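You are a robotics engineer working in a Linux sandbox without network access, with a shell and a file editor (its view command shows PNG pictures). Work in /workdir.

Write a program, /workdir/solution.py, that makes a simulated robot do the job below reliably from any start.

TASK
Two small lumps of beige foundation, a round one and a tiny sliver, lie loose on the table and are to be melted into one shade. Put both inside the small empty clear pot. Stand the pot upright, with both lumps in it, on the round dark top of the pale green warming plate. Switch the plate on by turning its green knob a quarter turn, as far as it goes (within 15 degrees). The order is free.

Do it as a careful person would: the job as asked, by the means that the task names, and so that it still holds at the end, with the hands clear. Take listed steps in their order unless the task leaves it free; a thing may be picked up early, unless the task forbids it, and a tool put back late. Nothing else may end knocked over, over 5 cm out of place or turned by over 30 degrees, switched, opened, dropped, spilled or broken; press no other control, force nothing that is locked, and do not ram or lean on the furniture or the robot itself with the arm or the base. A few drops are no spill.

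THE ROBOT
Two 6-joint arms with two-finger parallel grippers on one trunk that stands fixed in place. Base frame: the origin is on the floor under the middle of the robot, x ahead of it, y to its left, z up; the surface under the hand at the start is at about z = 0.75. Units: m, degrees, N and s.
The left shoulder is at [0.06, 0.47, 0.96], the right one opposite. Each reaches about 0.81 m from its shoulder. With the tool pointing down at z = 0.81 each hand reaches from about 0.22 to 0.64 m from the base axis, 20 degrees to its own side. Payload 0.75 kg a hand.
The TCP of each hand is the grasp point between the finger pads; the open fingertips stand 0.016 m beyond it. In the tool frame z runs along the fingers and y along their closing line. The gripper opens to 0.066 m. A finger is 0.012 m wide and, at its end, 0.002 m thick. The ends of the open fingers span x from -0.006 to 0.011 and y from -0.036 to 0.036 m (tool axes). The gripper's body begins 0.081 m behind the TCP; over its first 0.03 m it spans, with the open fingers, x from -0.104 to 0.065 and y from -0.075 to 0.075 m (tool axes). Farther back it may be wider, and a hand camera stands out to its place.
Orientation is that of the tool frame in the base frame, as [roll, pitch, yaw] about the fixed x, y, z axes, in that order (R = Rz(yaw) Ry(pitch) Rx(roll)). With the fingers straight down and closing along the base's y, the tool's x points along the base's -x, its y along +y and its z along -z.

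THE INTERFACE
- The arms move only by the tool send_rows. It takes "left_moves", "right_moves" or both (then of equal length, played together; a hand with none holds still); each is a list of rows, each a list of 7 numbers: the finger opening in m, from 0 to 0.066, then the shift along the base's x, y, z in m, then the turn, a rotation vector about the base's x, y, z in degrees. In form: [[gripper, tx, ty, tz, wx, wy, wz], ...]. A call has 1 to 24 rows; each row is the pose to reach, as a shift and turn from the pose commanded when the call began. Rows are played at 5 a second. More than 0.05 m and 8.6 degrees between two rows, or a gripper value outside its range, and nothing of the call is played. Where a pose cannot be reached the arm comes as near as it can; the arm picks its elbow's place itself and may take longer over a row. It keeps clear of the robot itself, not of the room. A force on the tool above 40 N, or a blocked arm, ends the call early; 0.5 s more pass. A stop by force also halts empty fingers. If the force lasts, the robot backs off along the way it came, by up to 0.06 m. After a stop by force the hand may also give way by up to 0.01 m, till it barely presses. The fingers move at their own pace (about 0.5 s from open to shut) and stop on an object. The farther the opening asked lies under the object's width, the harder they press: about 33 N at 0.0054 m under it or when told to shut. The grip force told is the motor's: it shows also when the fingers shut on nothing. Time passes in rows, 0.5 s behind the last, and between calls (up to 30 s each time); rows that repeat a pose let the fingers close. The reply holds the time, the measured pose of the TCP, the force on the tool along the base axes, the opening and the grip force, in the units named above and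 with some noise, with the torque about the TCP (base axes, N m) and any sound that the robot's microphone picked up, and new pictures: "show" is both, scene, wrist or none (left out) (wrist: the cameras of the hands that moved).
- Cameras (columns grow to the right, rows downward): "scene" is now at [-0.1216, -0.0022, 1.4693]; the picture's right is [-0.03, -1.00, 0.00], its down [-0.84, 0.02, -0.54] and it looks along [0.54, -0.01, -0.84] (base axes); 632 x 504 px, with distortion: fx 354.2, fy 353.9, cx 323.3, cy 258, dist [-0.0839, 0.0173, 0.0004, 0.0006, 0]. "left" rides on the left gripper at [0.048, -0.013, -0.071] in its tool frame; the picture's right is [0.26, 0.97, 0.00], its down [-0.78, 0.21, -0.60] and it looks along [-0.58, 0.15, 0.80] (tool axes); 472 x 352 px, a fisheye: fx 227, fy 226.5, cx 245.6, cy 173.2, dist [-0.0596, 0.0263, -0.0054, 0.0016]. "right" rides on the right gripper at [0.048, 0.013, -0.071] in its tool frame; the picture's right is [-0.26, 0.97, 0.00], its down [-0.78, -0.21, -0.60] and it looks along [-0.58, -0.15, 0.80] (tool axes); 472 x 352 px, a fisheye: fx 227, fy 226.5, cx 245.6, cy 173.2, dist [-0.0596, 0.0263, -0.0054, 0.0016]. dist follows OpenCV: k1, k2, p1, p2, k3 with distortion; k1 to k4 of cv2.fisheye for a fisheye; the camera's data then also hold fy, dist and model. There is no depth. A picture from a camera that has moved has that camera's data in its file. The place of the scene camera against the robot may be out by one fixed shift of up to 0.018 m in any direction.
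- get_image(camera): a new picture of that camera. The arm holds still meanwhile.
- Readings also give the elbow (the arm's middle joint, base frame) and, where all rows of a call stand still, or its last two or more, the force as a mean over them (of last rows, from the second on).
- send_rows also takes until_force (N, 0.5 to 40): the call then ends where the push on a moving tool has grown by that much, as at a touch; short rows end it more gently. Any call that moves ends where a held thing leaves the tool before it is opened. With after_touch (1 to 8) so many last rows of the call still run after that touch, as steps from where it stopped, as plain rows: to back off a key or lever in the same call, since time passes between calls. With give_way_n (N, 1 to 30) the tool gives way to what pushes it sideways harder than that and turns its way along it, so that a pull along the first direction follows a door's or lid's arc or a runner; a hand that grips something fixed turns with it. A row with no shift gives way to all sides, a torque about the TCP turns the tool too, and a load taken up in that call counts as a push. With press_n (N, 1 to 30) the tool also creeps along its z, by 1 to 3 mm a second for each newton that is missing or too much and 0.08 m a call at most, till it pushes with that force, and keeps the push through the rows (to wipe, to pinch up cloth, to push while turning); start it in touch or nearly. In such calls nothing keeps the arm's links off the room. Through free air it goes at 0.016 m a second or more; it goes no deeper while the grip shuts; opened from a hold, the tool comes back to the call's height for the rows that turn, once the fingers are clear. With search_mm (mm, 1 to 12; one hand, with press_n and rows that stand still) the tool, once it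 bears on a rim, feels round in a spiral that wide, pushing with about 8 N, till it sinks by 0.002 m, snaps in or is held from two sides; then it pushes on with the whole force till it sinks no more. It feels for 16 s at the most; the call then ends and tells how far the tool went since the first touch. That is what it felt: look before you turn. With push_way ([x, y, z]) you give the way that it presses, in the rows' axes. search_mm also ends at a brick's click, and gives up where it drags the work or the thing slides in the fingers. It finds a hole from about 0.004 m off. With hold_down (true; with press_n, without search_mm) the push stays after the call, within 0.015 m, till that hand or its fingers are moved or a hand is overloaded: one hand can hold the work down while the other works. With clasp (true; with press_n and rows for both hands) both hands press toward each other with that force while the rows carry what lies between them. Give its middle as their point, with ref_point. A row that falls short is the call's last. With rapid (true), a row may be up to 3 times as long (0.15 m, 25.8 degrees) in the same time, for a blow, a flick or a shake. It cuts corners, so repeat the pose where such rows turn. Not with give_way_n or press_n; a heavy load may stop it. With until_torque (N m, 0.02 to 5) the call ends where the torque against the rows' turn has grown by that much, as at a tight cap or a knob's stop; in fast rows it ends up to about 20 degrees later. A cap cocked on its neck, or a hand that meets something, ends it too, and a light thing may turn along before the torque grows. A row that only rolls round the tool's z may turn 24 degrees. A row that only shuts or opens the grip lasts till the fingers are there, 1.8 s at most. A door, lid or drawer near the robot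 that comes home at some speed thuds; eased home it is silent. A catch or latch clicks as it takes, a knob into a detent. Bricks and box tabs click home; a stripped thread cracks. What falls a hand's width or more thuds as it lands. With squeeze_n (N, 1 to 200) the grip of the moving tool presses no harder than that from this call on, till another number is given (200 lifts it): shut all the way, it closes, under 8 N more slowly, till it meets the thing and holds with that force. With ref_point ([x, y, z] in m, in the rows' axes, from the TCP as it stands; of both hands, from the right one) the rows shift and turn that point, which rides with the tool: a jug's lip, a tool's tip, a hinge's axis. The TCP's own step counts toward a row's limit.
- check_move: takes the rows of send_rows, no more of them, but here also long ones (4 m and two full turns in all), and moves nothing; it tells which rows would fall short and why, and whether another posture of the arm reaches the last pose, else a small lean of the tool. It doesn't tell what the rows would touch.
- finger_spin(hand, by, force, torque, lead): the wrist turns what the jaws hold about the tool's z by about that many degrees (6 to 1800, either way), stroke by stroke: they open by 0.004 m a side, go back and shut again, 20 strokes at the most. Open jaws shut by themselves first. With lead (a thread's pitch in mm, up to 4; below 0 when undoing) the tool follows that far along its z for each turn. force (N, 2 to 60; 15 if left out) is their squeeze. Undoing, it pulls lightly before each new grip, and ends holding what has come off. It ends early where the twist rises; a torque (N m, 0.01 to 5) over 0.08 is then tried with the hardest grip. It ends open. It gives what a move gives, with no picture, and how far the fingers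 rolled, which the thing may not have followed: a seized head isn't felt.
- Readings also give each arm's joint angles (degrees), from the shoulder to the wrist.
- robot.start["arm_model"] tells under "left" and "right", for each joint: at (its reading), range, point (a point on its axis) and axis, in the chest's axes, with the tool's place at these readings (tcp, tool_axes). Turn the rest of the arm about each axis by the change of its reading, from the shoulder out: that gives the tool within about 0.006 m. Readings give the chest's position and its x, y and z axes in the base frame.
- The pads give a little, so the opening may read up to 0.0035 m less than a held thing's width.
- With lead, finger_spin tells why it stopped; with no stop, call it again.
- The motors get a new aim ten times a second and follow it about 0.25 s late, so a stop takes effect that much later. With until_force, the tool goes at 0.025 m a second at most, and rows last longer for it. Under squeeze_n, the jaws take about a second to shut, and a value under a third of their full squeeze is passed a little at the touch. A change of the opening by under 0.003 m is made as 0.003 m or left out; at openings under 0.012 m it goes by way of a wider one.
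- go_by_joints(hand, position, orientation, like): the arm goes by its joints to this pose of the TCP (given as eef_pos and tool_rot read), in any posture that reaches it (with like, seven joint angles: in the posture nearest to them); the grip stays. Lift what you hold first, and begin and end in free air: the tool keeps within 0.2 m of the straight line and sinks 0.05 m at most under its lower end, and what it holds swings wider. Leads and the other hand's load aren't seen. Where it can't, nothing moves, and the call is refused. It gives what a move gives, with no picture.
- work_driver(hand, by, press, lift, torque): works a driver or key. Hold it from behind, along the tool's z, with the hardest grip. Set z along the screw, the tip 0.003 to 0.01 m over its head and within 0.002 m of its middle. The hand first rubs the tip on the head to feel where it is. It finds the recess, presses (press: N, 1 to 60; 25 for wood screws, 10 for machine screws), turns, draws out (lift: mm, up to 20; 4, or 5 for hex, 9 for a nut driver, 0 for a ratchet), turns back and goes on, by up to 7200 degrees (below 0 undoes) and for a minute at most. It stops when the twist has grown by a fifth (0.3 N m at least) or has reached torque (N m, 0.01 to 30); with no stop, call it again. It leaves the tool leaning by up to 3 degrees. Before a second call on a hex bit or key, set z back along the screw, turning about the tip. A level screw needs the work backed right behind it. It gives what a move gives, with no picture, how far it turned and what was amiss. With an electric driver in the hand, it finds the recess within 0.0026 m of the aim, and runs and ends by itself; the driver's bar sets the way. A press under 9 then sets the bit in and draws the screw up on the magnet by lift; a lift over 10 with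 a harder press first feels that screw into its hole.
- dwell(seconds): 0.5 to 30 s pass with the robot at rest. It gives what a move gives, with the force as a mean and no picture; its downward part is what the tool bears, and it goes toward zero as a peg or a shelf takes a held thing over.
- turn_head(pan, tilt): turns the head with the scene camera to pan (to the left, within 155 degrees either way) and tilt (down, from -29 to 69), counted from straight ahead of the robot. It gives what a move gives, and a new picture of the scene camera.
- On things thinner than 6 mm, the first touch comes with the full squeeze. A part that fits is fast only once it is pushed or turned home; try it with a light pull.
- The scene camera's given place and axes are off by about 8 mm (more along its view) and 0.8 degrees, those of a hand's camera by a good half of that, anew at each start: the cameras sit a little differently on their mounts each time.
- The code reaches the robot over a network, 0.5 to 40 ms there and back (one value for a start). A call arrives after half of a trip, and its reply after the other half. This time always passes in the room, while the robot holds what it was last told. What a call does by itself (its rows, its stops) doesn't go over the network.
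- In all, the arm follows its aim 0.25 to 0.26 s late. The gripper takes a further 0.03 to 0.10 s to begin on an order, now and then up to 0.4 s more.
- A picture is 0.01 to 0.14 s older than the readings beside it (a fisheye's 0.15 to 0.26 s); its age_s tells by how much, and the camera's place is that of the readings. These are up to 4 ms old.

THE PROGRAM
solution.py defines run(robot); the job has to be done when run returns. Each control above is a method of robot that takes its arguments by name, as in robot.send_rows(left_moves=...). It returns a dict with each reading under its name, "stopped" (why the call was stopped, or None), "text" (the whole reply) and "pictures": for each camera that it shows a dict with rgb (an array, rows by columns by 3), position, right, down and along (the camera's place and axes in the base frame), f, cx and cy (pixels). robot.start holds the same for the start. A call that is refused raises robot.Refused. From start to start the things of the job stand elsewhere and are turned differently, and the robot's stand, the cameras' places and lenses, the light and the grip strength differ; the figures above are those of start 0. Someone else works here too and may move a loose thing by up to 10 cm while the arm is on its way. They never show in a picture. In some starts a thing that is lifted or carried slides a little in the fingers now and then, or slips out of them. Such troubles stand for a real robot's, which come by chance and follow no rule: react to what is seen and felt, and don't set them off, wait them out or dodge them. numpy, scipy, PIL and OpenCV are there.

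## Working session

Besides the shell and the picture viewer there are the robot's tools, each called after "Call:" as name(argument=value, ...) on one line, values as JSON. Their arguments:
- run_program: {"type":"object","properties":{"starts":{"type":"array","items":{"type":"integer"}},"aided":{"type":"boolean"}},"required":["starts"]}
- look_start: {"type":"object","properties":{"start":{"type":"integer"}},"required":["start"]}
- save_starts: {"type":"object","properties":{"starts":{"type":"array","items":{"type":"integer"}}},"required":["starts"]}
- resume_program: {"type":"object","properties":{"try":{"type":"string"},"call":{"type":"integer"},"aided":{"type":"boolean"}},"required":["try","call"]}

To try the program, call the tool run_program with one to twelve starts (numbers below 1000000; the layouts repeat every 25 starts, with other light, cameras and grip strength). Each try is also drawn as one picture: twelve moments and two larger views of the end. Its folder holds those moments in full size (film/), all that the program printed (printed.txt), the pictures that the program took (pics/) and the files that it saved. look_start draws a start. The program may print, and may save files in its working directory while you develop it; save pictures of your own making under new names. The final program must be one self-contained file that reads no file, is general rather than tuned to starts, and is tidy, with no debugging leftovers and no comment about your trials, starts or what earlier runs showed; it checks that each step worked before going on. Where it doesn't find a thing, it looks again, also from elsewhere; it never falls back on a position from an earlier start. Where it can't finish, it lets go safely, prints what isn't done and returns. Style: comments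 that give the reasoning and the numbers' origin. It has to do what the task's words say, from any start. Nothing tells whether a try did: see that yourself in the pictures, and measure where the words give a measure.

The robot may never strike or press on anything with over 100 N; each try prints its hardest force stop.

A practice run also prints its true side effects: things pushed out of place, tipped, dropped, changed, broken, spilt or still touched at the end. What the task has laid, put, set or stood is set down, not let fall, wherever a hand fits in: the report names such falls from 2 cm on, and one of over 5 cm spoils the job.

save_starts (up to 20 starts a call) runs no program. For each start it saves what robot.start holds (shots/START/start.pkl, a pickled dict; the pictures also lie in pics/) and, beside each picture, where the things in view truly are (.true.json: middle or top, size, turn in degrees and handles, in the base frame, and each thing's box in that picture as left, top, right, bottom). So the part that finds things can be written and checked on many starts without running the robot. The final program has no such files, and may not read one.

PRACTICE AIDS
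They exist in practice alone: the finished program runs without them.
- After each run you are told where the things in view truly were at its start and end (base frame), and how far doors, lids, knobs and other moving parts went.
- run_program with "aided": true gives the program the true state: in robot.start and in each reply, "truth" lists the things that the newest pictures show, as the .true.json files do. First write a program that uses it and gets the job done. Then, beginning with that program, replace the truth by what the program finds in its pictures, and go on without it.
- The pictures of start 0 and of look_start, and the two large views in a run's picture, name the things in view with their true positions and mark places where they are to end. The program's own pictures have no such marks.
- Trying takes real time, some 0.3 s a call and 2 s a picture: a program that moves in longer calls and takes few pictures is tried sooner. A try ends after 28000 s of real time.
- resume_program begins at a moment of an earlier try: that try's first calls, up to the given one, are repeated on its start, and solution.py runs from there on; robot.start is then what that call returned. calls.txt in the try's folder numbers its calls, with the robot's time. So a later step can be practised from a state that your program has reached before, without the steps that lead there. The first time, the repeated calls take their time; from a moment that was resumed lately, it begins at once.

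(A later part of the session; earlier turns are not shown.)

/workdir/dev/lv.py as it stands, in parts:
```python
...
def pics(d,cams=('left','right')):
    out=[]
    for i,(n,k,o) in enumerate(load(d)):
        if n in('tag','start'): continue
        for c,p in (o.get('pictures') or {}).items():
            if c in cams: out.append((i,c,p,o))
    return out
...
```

View /workdir/dev/v.png

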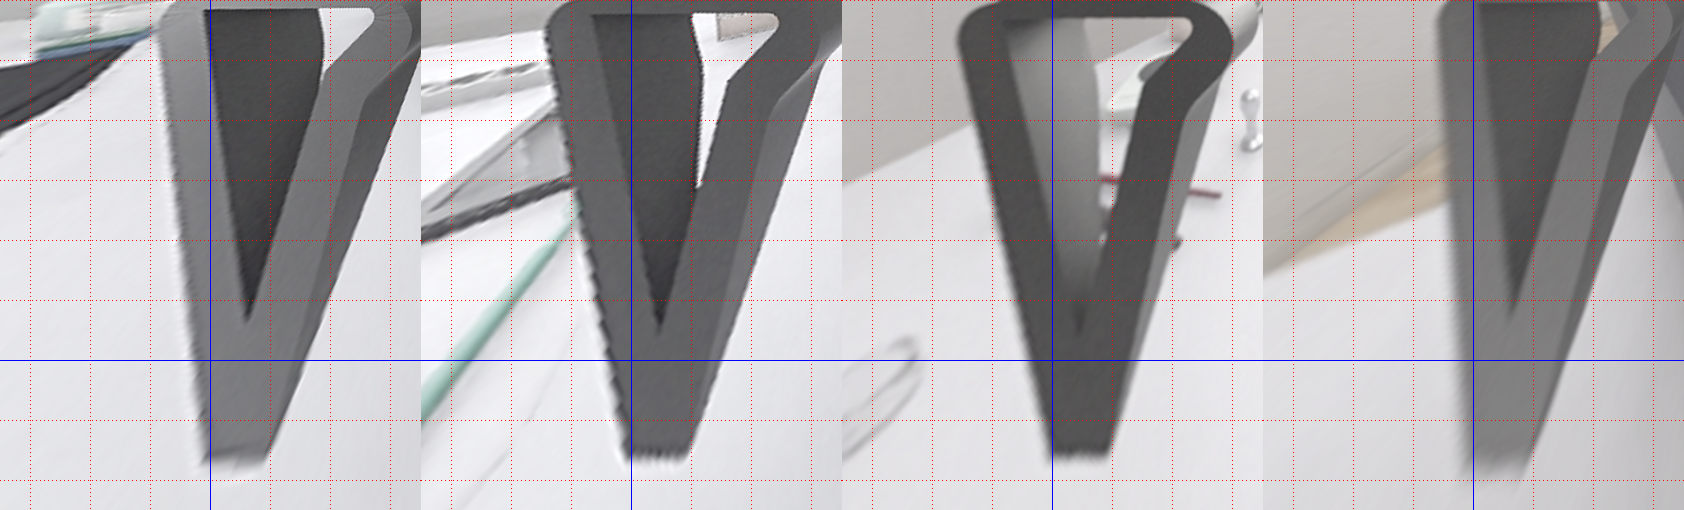

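```bash
cd /workdir && ls -la . dev runs && cat dev/xlib.py dev/kin.py dev/arm1.py
```

```text
.:
total 40
drwxr-xr-x  7 agent agent 4096 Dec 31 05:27 .
drwxr-xr-x 22 root  root  4096 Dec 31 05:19 ..
drwxr-xr-x  2 agent agent 4096 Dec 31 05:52 dev
drwxr-xr-x  2 agent agent 4096 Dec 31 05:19 pics
drwxr-xr-x 18 agent agent 4096 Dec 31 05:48 runs
drwxr-xr-x 27 agent agent 4096 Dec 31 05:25 shots
-rw-r--r--  1 agent agent 9435 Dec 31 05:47 solution.py
drwxr-xr-x  3 agent agent 4096 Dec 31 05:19 start0

dev:
total 9244
drwxr-xr-x 2 agent agent    4096 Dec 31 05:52 .
drwxr-xr-x 7 agent agent    4096 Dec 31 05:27 ..
-rw-r--r-- 1 agent agent     537 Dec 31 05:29 a1.py
-rw-r--r-- 1 agent agent     576 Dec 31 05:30 a2.py
-rw-r--r-- 1 agent agent    1942 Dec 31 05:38 a3.py
-rw-r--r-- 1 agent agent     768 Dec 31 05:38 a4.py
-rw-r--r-- 1 agent agent    1462 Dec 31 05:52 a5.py
-rw-r--r-- 1 agent agent    2001 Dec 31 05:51 a6.py
-rw-r--r-- 1 agent agent    1198 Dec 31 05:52 a7.py
-rw-r--r-- 1 agent agent    4880 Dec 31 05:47 arm1.py
-rw-r--r-- 1 agent agent    1324 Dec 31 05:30 kin.py
-rw-r--r-- 1 agent agent     919 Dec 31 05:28 lv.py
-rw-r--r-- 1 agent agent 2088433 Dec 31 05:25 m0.png
-rw-r--r-- 1 agent agent 2009457 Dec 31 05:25 m1.png
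-rw-r--r-- 1 agent agent 2009819 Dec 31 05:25 m2.png
-rw-r--r-- 1 agent agent 2007864 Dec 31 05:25 m3.png
-rw-r--r-- 1 agent agent  333249 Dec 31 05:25 m4.png
-rw-r--r-- 1 agent agent     396 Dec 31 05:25 mont.py
-rw-r--r-- 1 agent agent   76455 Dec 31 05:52 obs.pkl
-rw-r--r-- 1 agent agent     939 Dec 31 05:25 tab.py
-rw-r--r-- 1 agent agent  823956 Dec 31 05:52 v.png
-rw-r--r-- 1 agent agent     336 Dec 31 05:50 v1.py
-rw-r--r-- 1 agent agent     913 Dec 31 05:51 v2.py
-rw-r--r-- 1 agent agent     593 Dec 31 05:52 v3.py
-rw-r--r-- 1 agent agent    5015 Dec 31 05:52 vis0.py
-rw-r--r-- 1 agent agent    1593 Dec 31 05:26 x1.py
-rw-r--r-- 1 agent agent    2893 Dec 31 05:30 x2.py
-rw-r--r-- 1 agent agent    2716 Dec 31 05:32 x3.py
-rw-r--r-- 1 agent agent    1535 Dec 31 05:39 x4.py
-rw-r--r-- 1 agent agent    1696 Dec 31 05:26 xlib.py

runs:
total 72
drwxr-xr-x 18 agent agent 4096 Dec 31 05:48 .
drwxr-xr-x  7 agent agent 4096 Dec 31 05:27 ..
drwxr-xr-x  4 agent agent 4096 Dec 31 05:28 003_start0
drwxr-xr-x  4 agent agent 4096 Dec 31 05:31 004_start3
drwxr-xr-x  4 agent agent 4096 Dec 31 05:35 005_start23
drwxr-xr-x  4 agent agent 4096 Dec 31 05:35 005_start7
drwxr-xr-x  4 agent agent 4096 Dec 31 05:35 005_start9
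drwxr-xr-x  4 agent agent 4096 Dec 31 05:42 006_start0
drwxr-xr-x  4 agent agent 4096 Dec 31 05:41 006_start4
drwxr-xr-x  4 agent agent 4096 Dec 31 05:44 007_start0
drwxr-xr-x  4 agent agent 4096 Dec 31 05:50 008_start12
drwxr-xr-x  4 agent agent 4096 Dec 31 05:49 008_start15
drwxr-xr-x  4 agent agent 4096 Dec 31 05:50 008_start17
drwxr-xr-x  4 agent agent 4096 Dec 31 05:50 008_start22
drwxr-xr-x  4 agent agent 4096 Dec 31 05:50 008_start23
drwxr-xr-x  4 agent agent 4096 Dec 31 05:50 008_start3
drwxr-xr-x  4 agent agent 4096 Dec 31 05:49 008_start4
drwxr-xr-x  4 agent agent 4096 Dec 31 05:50 008_start9
import numpy as np, pickle, time
from scipy.spatial.transform import Rotation as Rot
class Rec:
    def __init__(s, robot):
        s.r=robot; s.log=[('start',{},robot.start)]; s.last=robot.start; s.Refused=robot.Refused; s.start=robot.start
    def __getattr__(s,n):
        f=getattr(s.r,n)
        def g(**k):
            o=f(**k); s.log.append((n,k,o))
            if 'left_eef_pos' in o: s.last=o
            return o
        return g
    def tag(s,t): s.log.append(('tag',{},t))
    def save(s): pickle.dump(s.log,open('log.pkl','wb'))
def pose(rb,h):
    return np.array(rb.last[h+'_eef_pos']), Rot.from_euler('xyz',rb.last[h+'_tool_rot'],degrees=True).as_matrix()
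def ori(az,dip=90,roll=0):
    R0=np.diag([-1.,1,-1])
    return Rot.from_euler('z',az,degrees=True).as_matrix()@Rot.from_euler('y',dip-90,degrees=True).as_matrix()@R0@Rot.from_euler('z',roll,degrees=True).as_matrix()
G={'left':0.066,'right':0.066}
def shift(rb,h,d,w=(0,0,0),g=None,step=0.03,hold=0,**k):
    if g is not None: G[h]=g
    d=np.array(d,float);w=np.array(w,float)
    n=int(max(1,np.ceil(np.linalg.norm(d)/step),np.ceil(np.linalg.norm(w)/7)))
    n=min(n,24-hold)
    rows=[[G[h],*(d*i/n),*(w*i/n)] for i in list(range(1,n+1))+[n]*hold]
    return rb.send_rows(**{h+'_moves':[[float(x) for x in r] for r in rows]},**k)
def goto(rb,h,p,R,g=None,it=2,**k):
    for i in range(it):
        p0,R0=pose(rb,h)
        o=shift(rb,h,np.array(p)-p0,Rot.from_matrix(R@R0.T).as_rotvec(degrees=True),g,**k)
        p0,R0=pose(rb,h)
        print('goto',np.round(p,3),'err',np.round((p0-p)*1000,1),np.round(Rot.from_matrix(R0@R.T).as_rotvec(degrees=True),1),'F',o[h+'_contact_force'],o['stopped'],o['clock'])
    return o
import numpy as np
from scipy.spatial.transform import Rotation as Rot
def rx(a): c,s=np.cos(a),np.sin(a); return np.array([[1,0,0],[0,c,-s],[0,s,c]])
def ry(a): c,s=np.cos(a),np.sin(a); return np.array([[c,0,s],[0,1,0],[-s,0,c]])
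def rz(a): c,s=np.cos(a),np.sin(a); return np.array([[c,-s,0],[s,c,0],[0,0,1]])
class Kin:
    """q = azimuth, upper arm from vertical, elbow bend, forearm roll, wrist pitch, tool roll"""
    def __init__(s,start,h):
        m=start['arm_model'][h]; P=np.array(m['point'])
        s.S=P[1]+np.array([0,0,0.96]); s.a=np.linalg.norm(P[3]-P[1]); s.b=np.linalg.norm(P[5]-P[3]); s.c=np.linalg.norm(np.array(m['tcp'])-P[5])
    def fk(s,q):
        A=rz(q[0])@ry(q[1]); B=A@ry(q[2]); C=B@rz(q[3])@ry(q[4])@rz(q[5])
        return s.S+s.a*A[:,2]+s.b*B[:,2]+s.c*C[:,2],C
    def ik(s,p,R,like=None):
        w=p-s.c*R[:,2]-s.S; r=np.hypot(*w[:2]); d=np.linalg.norm(w)
        c=(d*d-s.a**2-s.b**2)/(2*s.a*s.b)
        if abs(c)>1: return None
        e=np.arccos(c); u=np.arctan2(r,w[2])-np.arctan2(s.b*np.sin(e),s.a+s.b*c); az=np.arctan2(w[1],w[0])
        M=(rz(az)@ry(u+e)).T@R
        f=np.arctan2(M[1,2],M[0,2]); f0=0 if like is None else like[3]
        f=f0+(f-f0+np.pi/2)%np.pi-np.pi/2
        N=rz(-f)@M
        return np.array([az,u,e,f,np.arctan2(N[0,2],N[2,2]),np.arctan2(N[1,0],N[1,1])])
np.set_printoptions(precision=2,suppress=True,linewidth=150)
D=np.pi/180
TIP=0.016
class Arm:
    def __init__(s,rb,h):
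        s.rb=rb;s.h=h;s.K=Kin(rb.start,h);s.g=0.066;s.sg=-1 if h=='left' else 1
        s.extra={1:np.zeros(6),-1:np.zeros(6)}
    def joints(s,aim):
        x,y,z,turn,dip,roll=aim
        R=ori(np.degrees(np.arctan2(y-s.K.S[1],x-s.K.S[0]))+turn,dip,roll)
        return s.K.ik(np.array([x,y,z])-TIP*R[:,2],R)
    def q(s):
        j=np.array(s.rb.last[s.h+'_joint angles'])[[0,1,3,4,5,6]]
        q=(j*[s.sg,1,1,s.sg,1,s.sg]+[0,11.23,-11.23,0,0,0])*D
        q2=s.K.ik(*pose(s.rb,s.h),like=q)
        if q2 is not None and q[2]>45*D: q[:3]=q2[:3]
        return q
    def tip(s):
        p,R=pose(s.rb,s.h); return p+TIP*R[:,2]
    def anchor(s,aim):
        s.aim=np.array(aim,float); s.cmd=s.joints(aim); p,R=s.K.fk(s.cmd)
        s.rb.go_by_joints(hand=s.h,position=[float(x) for x in p],orientation=[float(x) for x in Rot.from_matrix(R).as_euler('xyz',degrees=True)])
    def lag(s,q,way):
        p,R=s.K.fk(q); lever=np.hypot(*(p-0.15*R[:,2]-s.K.S)[:2])
        up=0.25+4.7*lever
        pos=np.array([-0.15,0.075*up,-0.22,-0.1,-0.2,-0.1])*D+s.extra[1]
        neg=np.array([0.15,up,0.5+0.7*np.sin(q[1]+q[2]),0.1,0.45,0.1])*D+s.extra[-1]
        rest=pos+(neg-pos)*np.array([.5,.36,.46,.5,.5,.5])
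        return rest+np.where(way>0,pos-rest,neg-rest)*np.abs(way)
    def send(s,cmds,**k):
        out=[];q=s.cmd
        for c in cmds:
            (p0,R0),(p1,R1)=s.K.fk(q),s.K.fk(c)
            n=int(max(np.linalg.norm(p1-p0)/0.045,Rot.from_matrix(R1@R0.T).magnitude()/(8*D)))+1
            out+=[q+(c-q)*i/n for i in range(1,n+1)]; q=c
        for a in range(0,len(out),24):
            p0,R0=s.K.fk(s.cmd); rows=[]
            for c in out[a:a+24]:
                p,R=s.K.fk(c); rows.append([float(x) for x in [s.g,*(p-p0),*Rot.from_matrix(R@R0.T).as_rotvec(degrees=True)]])
            o=s.rb.send_rows(**{s.h+'_moves':rows},**k); s.cmd=c
            if o['stopped'] or 'out of reach' in o['text']:
                print('!!',o['stopped'],[l for l in o['text'].split('\n') if 'reach' in l]); s.cmd=s.q(); break
        return o
    def follow(s,qs,relax=True,**k):
        q0=q=s.q(); cmds=[]; way=np.zeros(6); edge=q.copy()
        for t in qs:
            d=t-edge; go=np.abs(d)>0.04*D
            way=np.where(go,np.sign(d),way); edge=np.where(go,t,edge)
            cmds.append(t-s.lag(t,way))
        if relax: cmds+=[cmds[-1]]*2+[t-s.lag(t,0*way)]
        o=s.send(cmds,**k); s.err=s.q()-t; s.way=way
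        s.rb.tag(('mv',q0,t,way,s.err.copy(),relax,{a:b.copy() for a,b in s.extra.items()}))
        return o
    def move(s,aim,step=0.025,fine=0,say=False,**k):
        aim=np.array(aim,float); d=aim-s.aim
        n=int(max(np.linalg.norm(d[:3])/step,np.abs(d[3:]).max()/5))+1
        ts=list(np.arange(1,n)/n)+[1-0.4/n,1-0.1/n,1]
        o=s.follow([s.joints(s.aim+d*t) for t in ts],**k); s.aim=aim; e=[(s.tip()-aim[:3])*1000]
        for i in range(fine):
            if np.linalg.norm(e[-1])<0.8: break
            o=s.follow([s.joints(aim)]); e.append((s.tip()-aim[:3])*1000)
        if say: print('mv',np.round(aim[:3]*1000),aim[3:],*np.round(e,1),'F',o[s.h+'_contact_force'])
        return o
    def grip(s,g,n=3,**k):
        s.g=g; return s.send([s.cmd]*n,**k)
    def touch(s,depth=0.03):
        aim=s.aim.copy(); base=None; log=[]
        for i in range(int(depth/0.002)):
            aim[2]-=0.002; o=s.follow([s.joints(aim)],relax=False); e=s.tip()[2]-aim[2]; log.append((round(e*1000,1),o[s.h+'_contact_force'][2]))
            base=e if base is None else min(base,e)
            if e-base>0.003: break
        s.aim[2]=s.tip()[2]; q=s.q(); t0=s.tip(); o=s.send([q-s.lag(q,np.zeros(6))])
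        print('touch z',round(t0[2]*1000,1),'xy err',(t0-aim[:3])[:2]*1000,'after',(s.tip()-t0)*1000,o[s.h+'_contact_force'])
    def dip_for(s,p,turn=0,e=30):
        d=np.sqrt(s.K.a**2+s.K.b**2+2*s.K.a*s.K.b*np.cos(e*D))
        az=np.degrees(np.arctan2(p[1]-s.K.S[1],p[0]-s.K.S[0]))+turn
        dips=np.arange(90,15,-0.5); dist=np.array([np.linalg.norm(np.array(p)-(s.K.c+TIP)*ori(az,x)[:,2]-s.K.S) for x in dips])
        i=np.argmin(dist)+1
        return float(np.interp(-d,-dist[:i],dips[:i]))
    def back(s):
        q=s.q()
        if q[2]<48*D:
            de=50*D-q[2]; a=q.copy(); a[1]-=de*0.7; s.follow([q+(a-q)*t for t in np.linspace(.2,1,5)])
            b=a.copy(); b[2]+=de; s.follow([a+(b-a)*t for t in np.linspace(.2,1,5)])
        p,R=pose(s.rb,s.h); s.aim=np.array([*s.tip(),0,np.degrees(np.arcsin(-R[2,2])),0])
def truth(rb):
    T={}
    for n,k,o in rb.log:
        if n!='tag':
            for t in o.get('truth') or []:
                T[t['name']+(' top' if 'top' in t else '')]=np.array(t.get('centre',t.get('top')))
    return T
def run(robot):
    rb=Rec(robot)
    try: body(rb)
    finally: rb.save()
```

```bash
cd /workdir && cat dev/x4.py dev/lv.py dev/vis0.py
```

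```text
def body(rb):
    L,R=Arm(rb,'left'),Arm(rb,'right')
    L.anchor([0.28,0.47,1.04,0,90,0]);R.anchor([0.28,-0.47,1.04,0,90,0])
    rb.turn_head(pan=0,tilt=50)
    T=truth(rb); k=T['warming plate knob']; A=L if k[1]>0 else R; pic=lambda: rb.get_image(camera=A.h)
    rb.turn_head(pan=float(np.degrees(np.arctan2(k[1],k[0]+0.12))),tilt=48)
    s=T['sand foundation piece']; c=T['sample pot']
    A.move([s[0],s[1],0.87,0,90,0],step=0.04);pic()
    A.grip(0.034)
    A.move([s[0],s[1],0.80,0,90,0],fine=2);pic()
    a=truth(rb)['almond foundation piece']
    A.move([a[0],a[1],0.80,0,90,0],fine=2);pic()
    A.move([a[0],a[1],0.80,0,90,50*A.sg],fine=2);pic()
    A.move([a[0],a[1],0.765,0,90,50*A.sg],fine=2);pic()
    A.touch();pic()
    A.move([a[0],a[1],0.80,0,90,50*A.sg])
    dip=A.dip_for([c[0],c[1],0.82],e=48)
    A.move([c[0],c[1],0.82,0,dip,0],fine=2);pic()
    A.move([c[0],c[1],0.78,0,dip,0],fine=2);pic()
    A.move([c[0],c[1],0.84,0,dip,0]); A.grip(0.056)
    if c[0]>0.31:
        A.move([c[0],c[1],0.84,0,40,0]);pic()
        A.move([c[0],c[1],0.79,0,40,0],fine=2);pic()
        A.move([c[0],c[1],0.768,0,40,0],fine=2)
        A.touch();pic()
        A.move([c[0],c[1],0.88,0,40,0])
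    else: A.move([c[0],c[1],0.88,0,dip,0])
    u=np.r_[(k-A.K.S)[:2],0];u/=np.linalg.norm(u)
    for back,z in ((0.03,0.87),(0.01,0.83),(-0.003,0.805)):
        p=k-u*back; p[2]=z
        A.move([*p,0,max(A.dip_for(p,e=32),37),0],step=0.012,fine=0);pic()
    rb.get_image(camera='scene')
    A.back()
    A.move([*(A.tip()-0.15*u),0,70,0])
import pickle,sys,cv2,numpy as np
def load(d): return pickle.load(open(d+'/log.pkl','rb'))
def pics(d,cams=('left','right')):
    out=[]
    for i,(n,k,o) in enumerate(load(d)):
        if n in('tag','start'): continue
        for c,p in (o.get('pictures') or {}).items():
            if c in cams: out.append((i,c,p,o))
    return out
def mont(ims,cols,fn,labels=None):
    ims=[np.ascontiguousarray(im) for im in ims]
    if labels:
        for im,l in zip(ims,labels): cv2.putText(im,str(l),(3,14),0,0.5,(255,0,0),1)
    while len(ims)%cols: ims.append(np.zeros_like(ims[0]))
    cv2.imwrite(fn,np.vstack([np.hstack(ims[i:i+cols]) for i in range(0,len(ims),cols)])[:,:,::-1])
if __name__=='__main__':
    P=pics(sys.argv[1]); idx=eval(sys.argv[2]) if len(sys.argv)>2 else range(len(P))
    print(len(P))
    mont([P[i][2]['rgb'].copy() for i in idx],int(sys.argv[3]) if len(sys.argv)>3 else 4,'dev/v.png',list(idx))
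import numpy as np, cv2
from scipy import ndimage, optimize
from scipy.spatial.transform import Rotation as Rot
class View:
    def __init__(s,p):
        s.rgb=np.asarray(p['rgb']).astype(np.float32); s.grey=s.rgb.mean(2)
        s.at=np.array(p['position'],float); A=np.array([p['right'],p['down'],p['along']],float).T
        s.axes=Rot.from_matrix(A).as_matrix()
        s.f=np.array([p['f'],p.get('fy',p['f'])]); s.c=np.array([p['cx'],p['cy']]); s.k=np.array(p.get('dist',np.zeros(5)),float); s.fish=p.get('model')=='fisheye'
    def project(s,P):
        v=(np.asarray(P)-s.at)@s.axes; k=s.k
        if s.fish:
            r=np.hypot(v[...,0],v[...,1])+1e-12; t=np.arctan2(r,v[...,2]); t2=t*t
            u=v[...,:2]*(t*(1+t2*(k[0]+t2*(k[1]+t2*(k[2]+t2*k[3]))))/r)[...,None]
        else:
            x,y=v[...,0]/v[...,2],v[...,1]/v[...,2]; r2=x*x+y*y; g=1+r2*(k[0]+r2*(k[1]+r2*k[4]))
            u=np.stack([x*g+2*k[2]*x*y+k[3]*(r2+2*x*x),y*g+k[2]*(r2+2*y*y)+2*k[3]*x*y],-1)
        return u*s.f+s.c
    def rays(s,px):
        px=np.asarray(px,float); u=((px-s.c)/s.f).reshape(-1,1,2)
        u=(cv2.fisheye.undistortPoints if s.fish else cv2.undistortPoints)(u,np.eye(3),s.k).reshape(-1,2)
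        v=np.c_[u,np.ones(len(u))]; v/=np.linalg.norm(v,axis=1)[:,None]
        return (v@s.axes.T).reshape(px.shape[:-1]+(3,))
    def on_level(s,px,z):
        d=s.rays(px); return s.at+d*((z-s.at[2])/d[...,2])[...,None]
def sample(im,px):
    return ndimage.map_coordinates(im,[px[...,1],px[...,0]],order=1,mode='nearest')
def tips(v,p,R,gap):
    out=[]
    for sd in (-1,1):
        c=np.array([0.009,sd*gap/2,0.016]); px=v.project(p+R@c); d=px-v.project(p+R@(c+[0,sd*0.002,-0.01])); d/=np.linalg.norm(d)
        g=np.mgrid[-30:30:.25,-30:30:.25].transpose(1,2,0)+px; im=sample(v.grey,g)
        m=im<(np.percentile(im,2)+np.percentile(im,75))/2
        lab,n=ndimage.label(m); m=lab==1+np.argmax(np.bincount(lab[m])[1:])
        P=g[m]; t=P@d; out.append(P[t>t.max()-0.5].mean(0))
    return np.array(out)
def ring(r,z,n=48,a0=0,a1=2*np.pi):
    a=np.linspace(a0,a1,n,endpoint=False)+(a1-a0)/n/2; return np.c_[r*np.cos(a),r*np.sin(a),np.full(n,z)]
def chroma(v):
    im=cv2.GaussianBlur(v.rgb,(0,0),0.7); b=im[(v.grey>np.percentile(v.grey,55))&(v.rgb.max(2)<250)]
    w=np.median(b/b.mean(1,keepdims=True),0); im=im/w; t=im.sum(2)+30
    return (im[...,0]-im[...,2])/t, (im[...,1]-(0.7*im[...,0]+0.3*im[...,2]))/t
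def blob(m,px,thr,rad):
    lab,n=ndimage.label(m>thr); best=None
    for i,sl in enumerate(ndimage.find_objects(lab)):
        yy,xx=np.nonzero(lab[sl]==i+1); P=np.c_[xx+sl[1].start,yy+sl[0].start]
        if len(P)>8 and np.linalg.norm(P.mean(0)-px)<rad and (best is None or len(P)>len(best)): best=P
    return best
def fine_blob(m,P,frac=0.5):
    lo,hi=P.min(0)-3,P.max(0)+4; g=np.mgrid[lo[0]:hi[0]:1/3,lo[1]:hi[1]:1/3].transpose(1,2,0)
    k=sample(m,g)>frac*np.percentile(m[P[:,1],P[:,0]],60); lab,n=ndimage.label(ndimage.binary_opening(k,iterations=2))
    return g[ndimage.binary_fill_holes(lab==1+np.argmax(np.bincount(lab.ravel())[1:]))]
def fit_outline(v,P,c,model):
    U=ring(1,0,24)[:,:2]; h=(P@U.T).max(0)
    r=optimize.least_squares(lambda x:(v.project(c+x/1000+model)@U.T).max(0)-h,np.zeros(3),loss='soft_l1',f_scale=0.5); return c+r.x/1000,r.fun.std()
def pot_model(v,c):
    d=v.at-c; a=np.arctan2(d[1],d[0]); sl=np.hypot(*d[:2])/np.linalg.norm(d)
    M=np.vstack([ring(0.0133,0.0155,40),ring(0.0135,0.013,40),ring(0.0148,0.0005,20,a-1.2,a+1.2)])
    w=np.r_[np.ones(40),np.full(40,0.6),np.full(20,2.5*sl**2)]; return M,w/w.sum()
def fit_pot(v,c):
    M,w=pot_model(v,c); d=c-v.at; dist=np.linalg.norm(d); ppm=v.f[0]/dist/1000; k=int(5*ppm)|1
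    g=cv2.GaussianBlur(v.grey,(0,0),0.8); cl=cv2.morphologyEx(g,cv2.MORPH_CLOSE,cv2.getStructuringElement(cv2.MORPH_ELLIPSE,(k,k)))
    dark=cv2.GaussianBlur(np.sqrt(np.clip((cl-g)/(cl+20),0,0.25)),(0,0),0.5*ppm)
    B=np.linalg.svd(d[None])[2]; G=np.mgrid[-22:23,-22:23].reshape(2,-1).T@B[1:]/1000
    sc=sample(dark,v.project(c+G[:,None]+M))@w; c=c+G[sc.argmax()]
    r=optimize.minimize(lambda x:-sample(dark,v.project(c+x@B/1000+M))@w,np.zeros(3),method='Nelder-Mead',options=dict(initial_simplex=np.vstack([np.zeros(3),np.diag([4,.7,.7])]),xatol=0.05))
    return c+r.x@B/1000,-r.fun,M
def fit_disc(v,c,r=0.043):
    U=ring(1,0,72); g=np.log(cv2.GaussianBlur(v.grey,(0,0),0.8)+20); x=np.zeros(5)
    def pts(x,rr): return c+x[:3]/1000+(U[:,None]*np.atleast_1d(rr)[None,:,None])@Rot.from_rotvec([*x[3:],0],degrees=True).as_matrix().T
    for w in (0.008,0.005,0.003):
        rr=r+np.linspace(-w,w,41); px=v.project(pts(x,rr)); n=px[:,-1]-px[:,0]; n/=np.linalg.norm(n,axis=1)[:,None]
        e=sample(g,px+n[:,None])-sample(g,px-n[:,None]); i=e.argmax(1); E=px[np.arange(72),i]; ok=(e.max(1)>0.08)&(E>3).all(1)
        res=optimize.least_squares(lambda x:np.r_[((v.project(pts(x,r))[:,0]-E)*n).sum(1)[ok],x[3:]/4],x,loss='cauchy',f_scale=0.5); x=res.x
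    return c+x[:3]/1000,x[3:],(np.abs(res.fun)<0.8).sum()/72,pts(x,r)[:,0]
```

```bash
cd /workdir && cat dev/a5.py dev/a6.py dev/a7.py; cat dev/tab.py
```

```text
import sys; sys.path.insert(0,'/workdir/dev')
from lv import *; from vis0 import *; from kin import *
np.set_printoptions(precision=2,suppress=True,linewidth=170)
RUNS=['runs/007_start0']+['runs/008_start%d'%s for s in (3,4,9,12,15,17,22,23)]
def shots(d):
    L=load(d); last=None; T={}; out=[]
    for n,k,o in L:
        if n=='tag': continue
        if 'left_eef_pos' in o: last=o
        for t in o.get('truth') or []: T[t['name']+(' top' if 'top' in t else '')]=np.array(t.get('centre',t.get('top')))
        if n=='get_image' and k['camera']!='scene':
            h=k['camera']; j=np.array(last[h+'_joint angles'])[[0,1,3,4,5,6]]; sg=-1 if h=='left' else 1
            out.append(dict(h=h,pic=o['pictures'][h],p=np.array(last[h+'_eef_pos']),R=Rot.from_euler('xyz',last[h+'_tool_rot'],degrees=True).as_matrix(),gap=last[h+'_finger_gap'],T=dict(T),q=np.radians(j*[sg,1,1,sg,1,sg]+[0,11.23,-11.23,0,0,0]),K=Kin(L[0][2],h)))
    return out
def mount(s):
    v=View(s['pic']); px=tips(v,s['p'],s['R'],s['gap']); at=v.at.copy()
    C=s['p']+np.array([[0.009,-s['gap']/2,0.016],[0.009,s['gap']/2,0.016]])@s['R'].T
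    def f(t): v.at=at+s['R']@t/1000; return (v.project(C)-px).ravel()
    r=optimize.least_squares(f,np.zeros(3)); return r.x,r.fun,(at-s['p'])@s['R']
if __name__=='__main__':
  for d in RUNS:
    S=shots(d); print(d[-7:],S[0]['pic']['f'],S[0]['pic']['cx'],S[0]['pic']['cy'],mount(S[0])[2]*1000,*[(mount(S[i])[0]) for i in (0,1,3)],mount(S[0])[1])
import sys; sys.path.insert(0,'/workdir/dev')
from a5 import *
ims=[];lab=[];ALL={}
KN=np.vstack([ring(0.011,-0.007),ring(0.011,0.007)])
for d in RUNS:
    S=shots(d); t=mount(S[0])[0]/1000; O=[]
    for i,s in enumerate(S):
        v=View(s['pic']); v.at=v.at+s['R']@t; warm,green=chroma(v); T=s['T']; dr=[]
        def add(n,c,true,rng): O.append(dict(i=i,n=n,c=c,true=true,rng=rng,at=v.at,tip=s['p']+0.016*s['R'][:,2],R=s['R'],q=s['q'],K=s['K']))
        if i<len(S)-3:
            for n,sz in (('sand foundation piece',0.0145),('almond foundation piece',0.0072)):
                px=v.project(T[n]); dist=np.linalg.norm(T[n]-v.at); P=blob(warm,px,0.08,227*0.025/dist)
                if P is None or P.min()<3: continue
                P=fine_blob(warm,P); ro=(P-P.mean(0))*1.5+P.mean(0)
                if ((sample(v.grey,ro)<80)&(sample(warm,ro)<0.03)).any(): continue
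                add(n[:2],v.at+v.rays(P.mean(0))*dist,T[n],False)
            c=T['sample pot']-[0,0,0.008]
            if i in (6,7,9) and '12' not in d:
                c2,sc,M=fit_pot(v,c); add('pot',c2,c,True); dr=[v.project(c2+M)]; cen=c2+[0,0,.008]; w=0.03
        else:
            c=T['warming plate knob']; P=fine_blob(green,blob(green,v.project(c),0.025,50)); c2,e=fit_outline(v,P,c,KN); add('knob',c2,c,True)
            c3,tilt,q,pp=fit_disc(v,T['warming plate top']+c2-c)
            if q>0.5: add('disc',c3,T['warming plate top'],True)
            dr=[v.project(c2+KN),v.project(pp)]; cen=(c2+c3)/2; w=0.075
        if dr and i in (7,9,len(S)-2):
            px=v.project(cen); w=227*w/np.linalg.norm(cen-v.at); M=np.array([[2*w/240,0,px[0]-w],[0,2*w/240,px[1]-w*0.83]]); im=cv2.warpAffine(s['pic']['rgb'],M,(240,200),flags=cv2.INTER_CUBIC|cv2.WARP_INVERSE_MAP)
            for p in np.vstack(dr): cv2.circle(im,tuple(np.round((p-M[:,2])/M[0,0]).astype(int)),0,(255,0,0),1)
            ims.append(im); lab.append(d[-2:]+':%d'%i)
    ALL[d]=O
pickle.dump(ALL,open('dev/obs.pkl','wb'))
mont(ims,7,'dev/v.png',lab)
import sys; sys.path.insert(0,'/workdir/dev')
from a5 import *
ALL=pickle.load(open('dev/obs.pkl','rb'))
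for d,O in ALL.items():
    def err(x,o):
        K=o['K'];q=o['q']; p,R=K.fk(q); p2,R2=K.fk(q+np.radians(x[:6])); dR=R2@R.T
        return dR,p2-p+x[6:9]/1000+R@x[9:12]/1000,p
    def res1(x,o):
        dR,t,p=err(x,o); c=p+t+dR@(o['c']-p); e=(c-o['true'])*1000; ray=dR@(o['c']-o['at']); ray/=np.linalg.norm(ray); a=e@ray
        return e-a*ray,a
    def f(x): return np.concatenate([np.r_[res1(x,o)[0],res1(x,o)[1]/5*o['rng']] for o in O]+[x[:6]/4,x[6:]/15])
    r=optimize.least_squares(f,np.zeros(12),loss='soft_l1')
    print(d[-7:],r.x.round(1))
    t=''
    for n in ('sa','al','pot','knob','disc'):
        E=[res1(r.x,o) for o in O if o['n']==n]
        if E: t+=' %s %.1f'%(n,np.sqrt(np.mean([e[0]@e[0] for e in E])))+(str(np.round([100*e[1]/np.linalg.norm(o['c']-o['at'])/1000 for e,o in zip(E,[o for o in O if o['n']==n])],1)) if len(n)>2 else '')
    print('   ',t)
    print('    w',*[(o['i'],Rot.from_matrix(err(r.x,o)[0]).as_rotvec(degrees=True).round(1).tolist(),(err(r.x,o)[1]*1000).round().tolist()) for o in {o['i']:o for o in O if o['i'] in (2,3,9,O[-1]['i'])}.values()])
import json,pickle,sys,glob,os
for s in sorted(int(x) for x in os.listdir('shots')):
    T={}
    for c in ['scene','left','right']:
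        for t in json.load(open(f'shots/{s}/pics/000_{c}.true.json'))['things']: T.setdefault(t['name'],t)
    st=pickle.load(open(f'shots/{s}/start.pkl','rb'))
    print('==',s, 'L',st['left_eef_pos'],st['left_tool_rot'],'R',st['right_eef_pos'],st['right_tool_rot'],'head',st['head pan, tilt'],'chest',st['chest position'], 'cam',st['pictures']['scene']['position'],st['pictures']['scene']['f'],st['pictures']['scene']['rgb'].shape,st['pictures']['left']['f'],st['pictures']['left']['rgb'].shape)
    for n,t in T.items():
        if any(k in n for k in ['piece','pot','plate']):
            print('   ',n,{k:v for k,v in t.items() if k not in('name','box','handles','moves','axis')})
    print('    others:',[(n,t.get('centre')) for n,t in T.items() if not any(k in n for k in ['piece','pot','plate'])])
```

```bash
cd /workdir && python3 dev/lv.py runs/008_start9 "range(12)" 4; python3 - <<'E'
import sys; sys.path.insert(0,'dev')
from lv import *
for d in ['007_start0']+['008_start%d'%s for s in (3,4,9,12,15,17,22,23)]:
    print(d,len(pics('runs/'+d)))
E
```

```text
14
007_start0 14
008_start3 11
008_start4 14
008_start9 14
008_start12 14
008_start15 14
008_start17 14
008_start22 14
008_start23 14
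```

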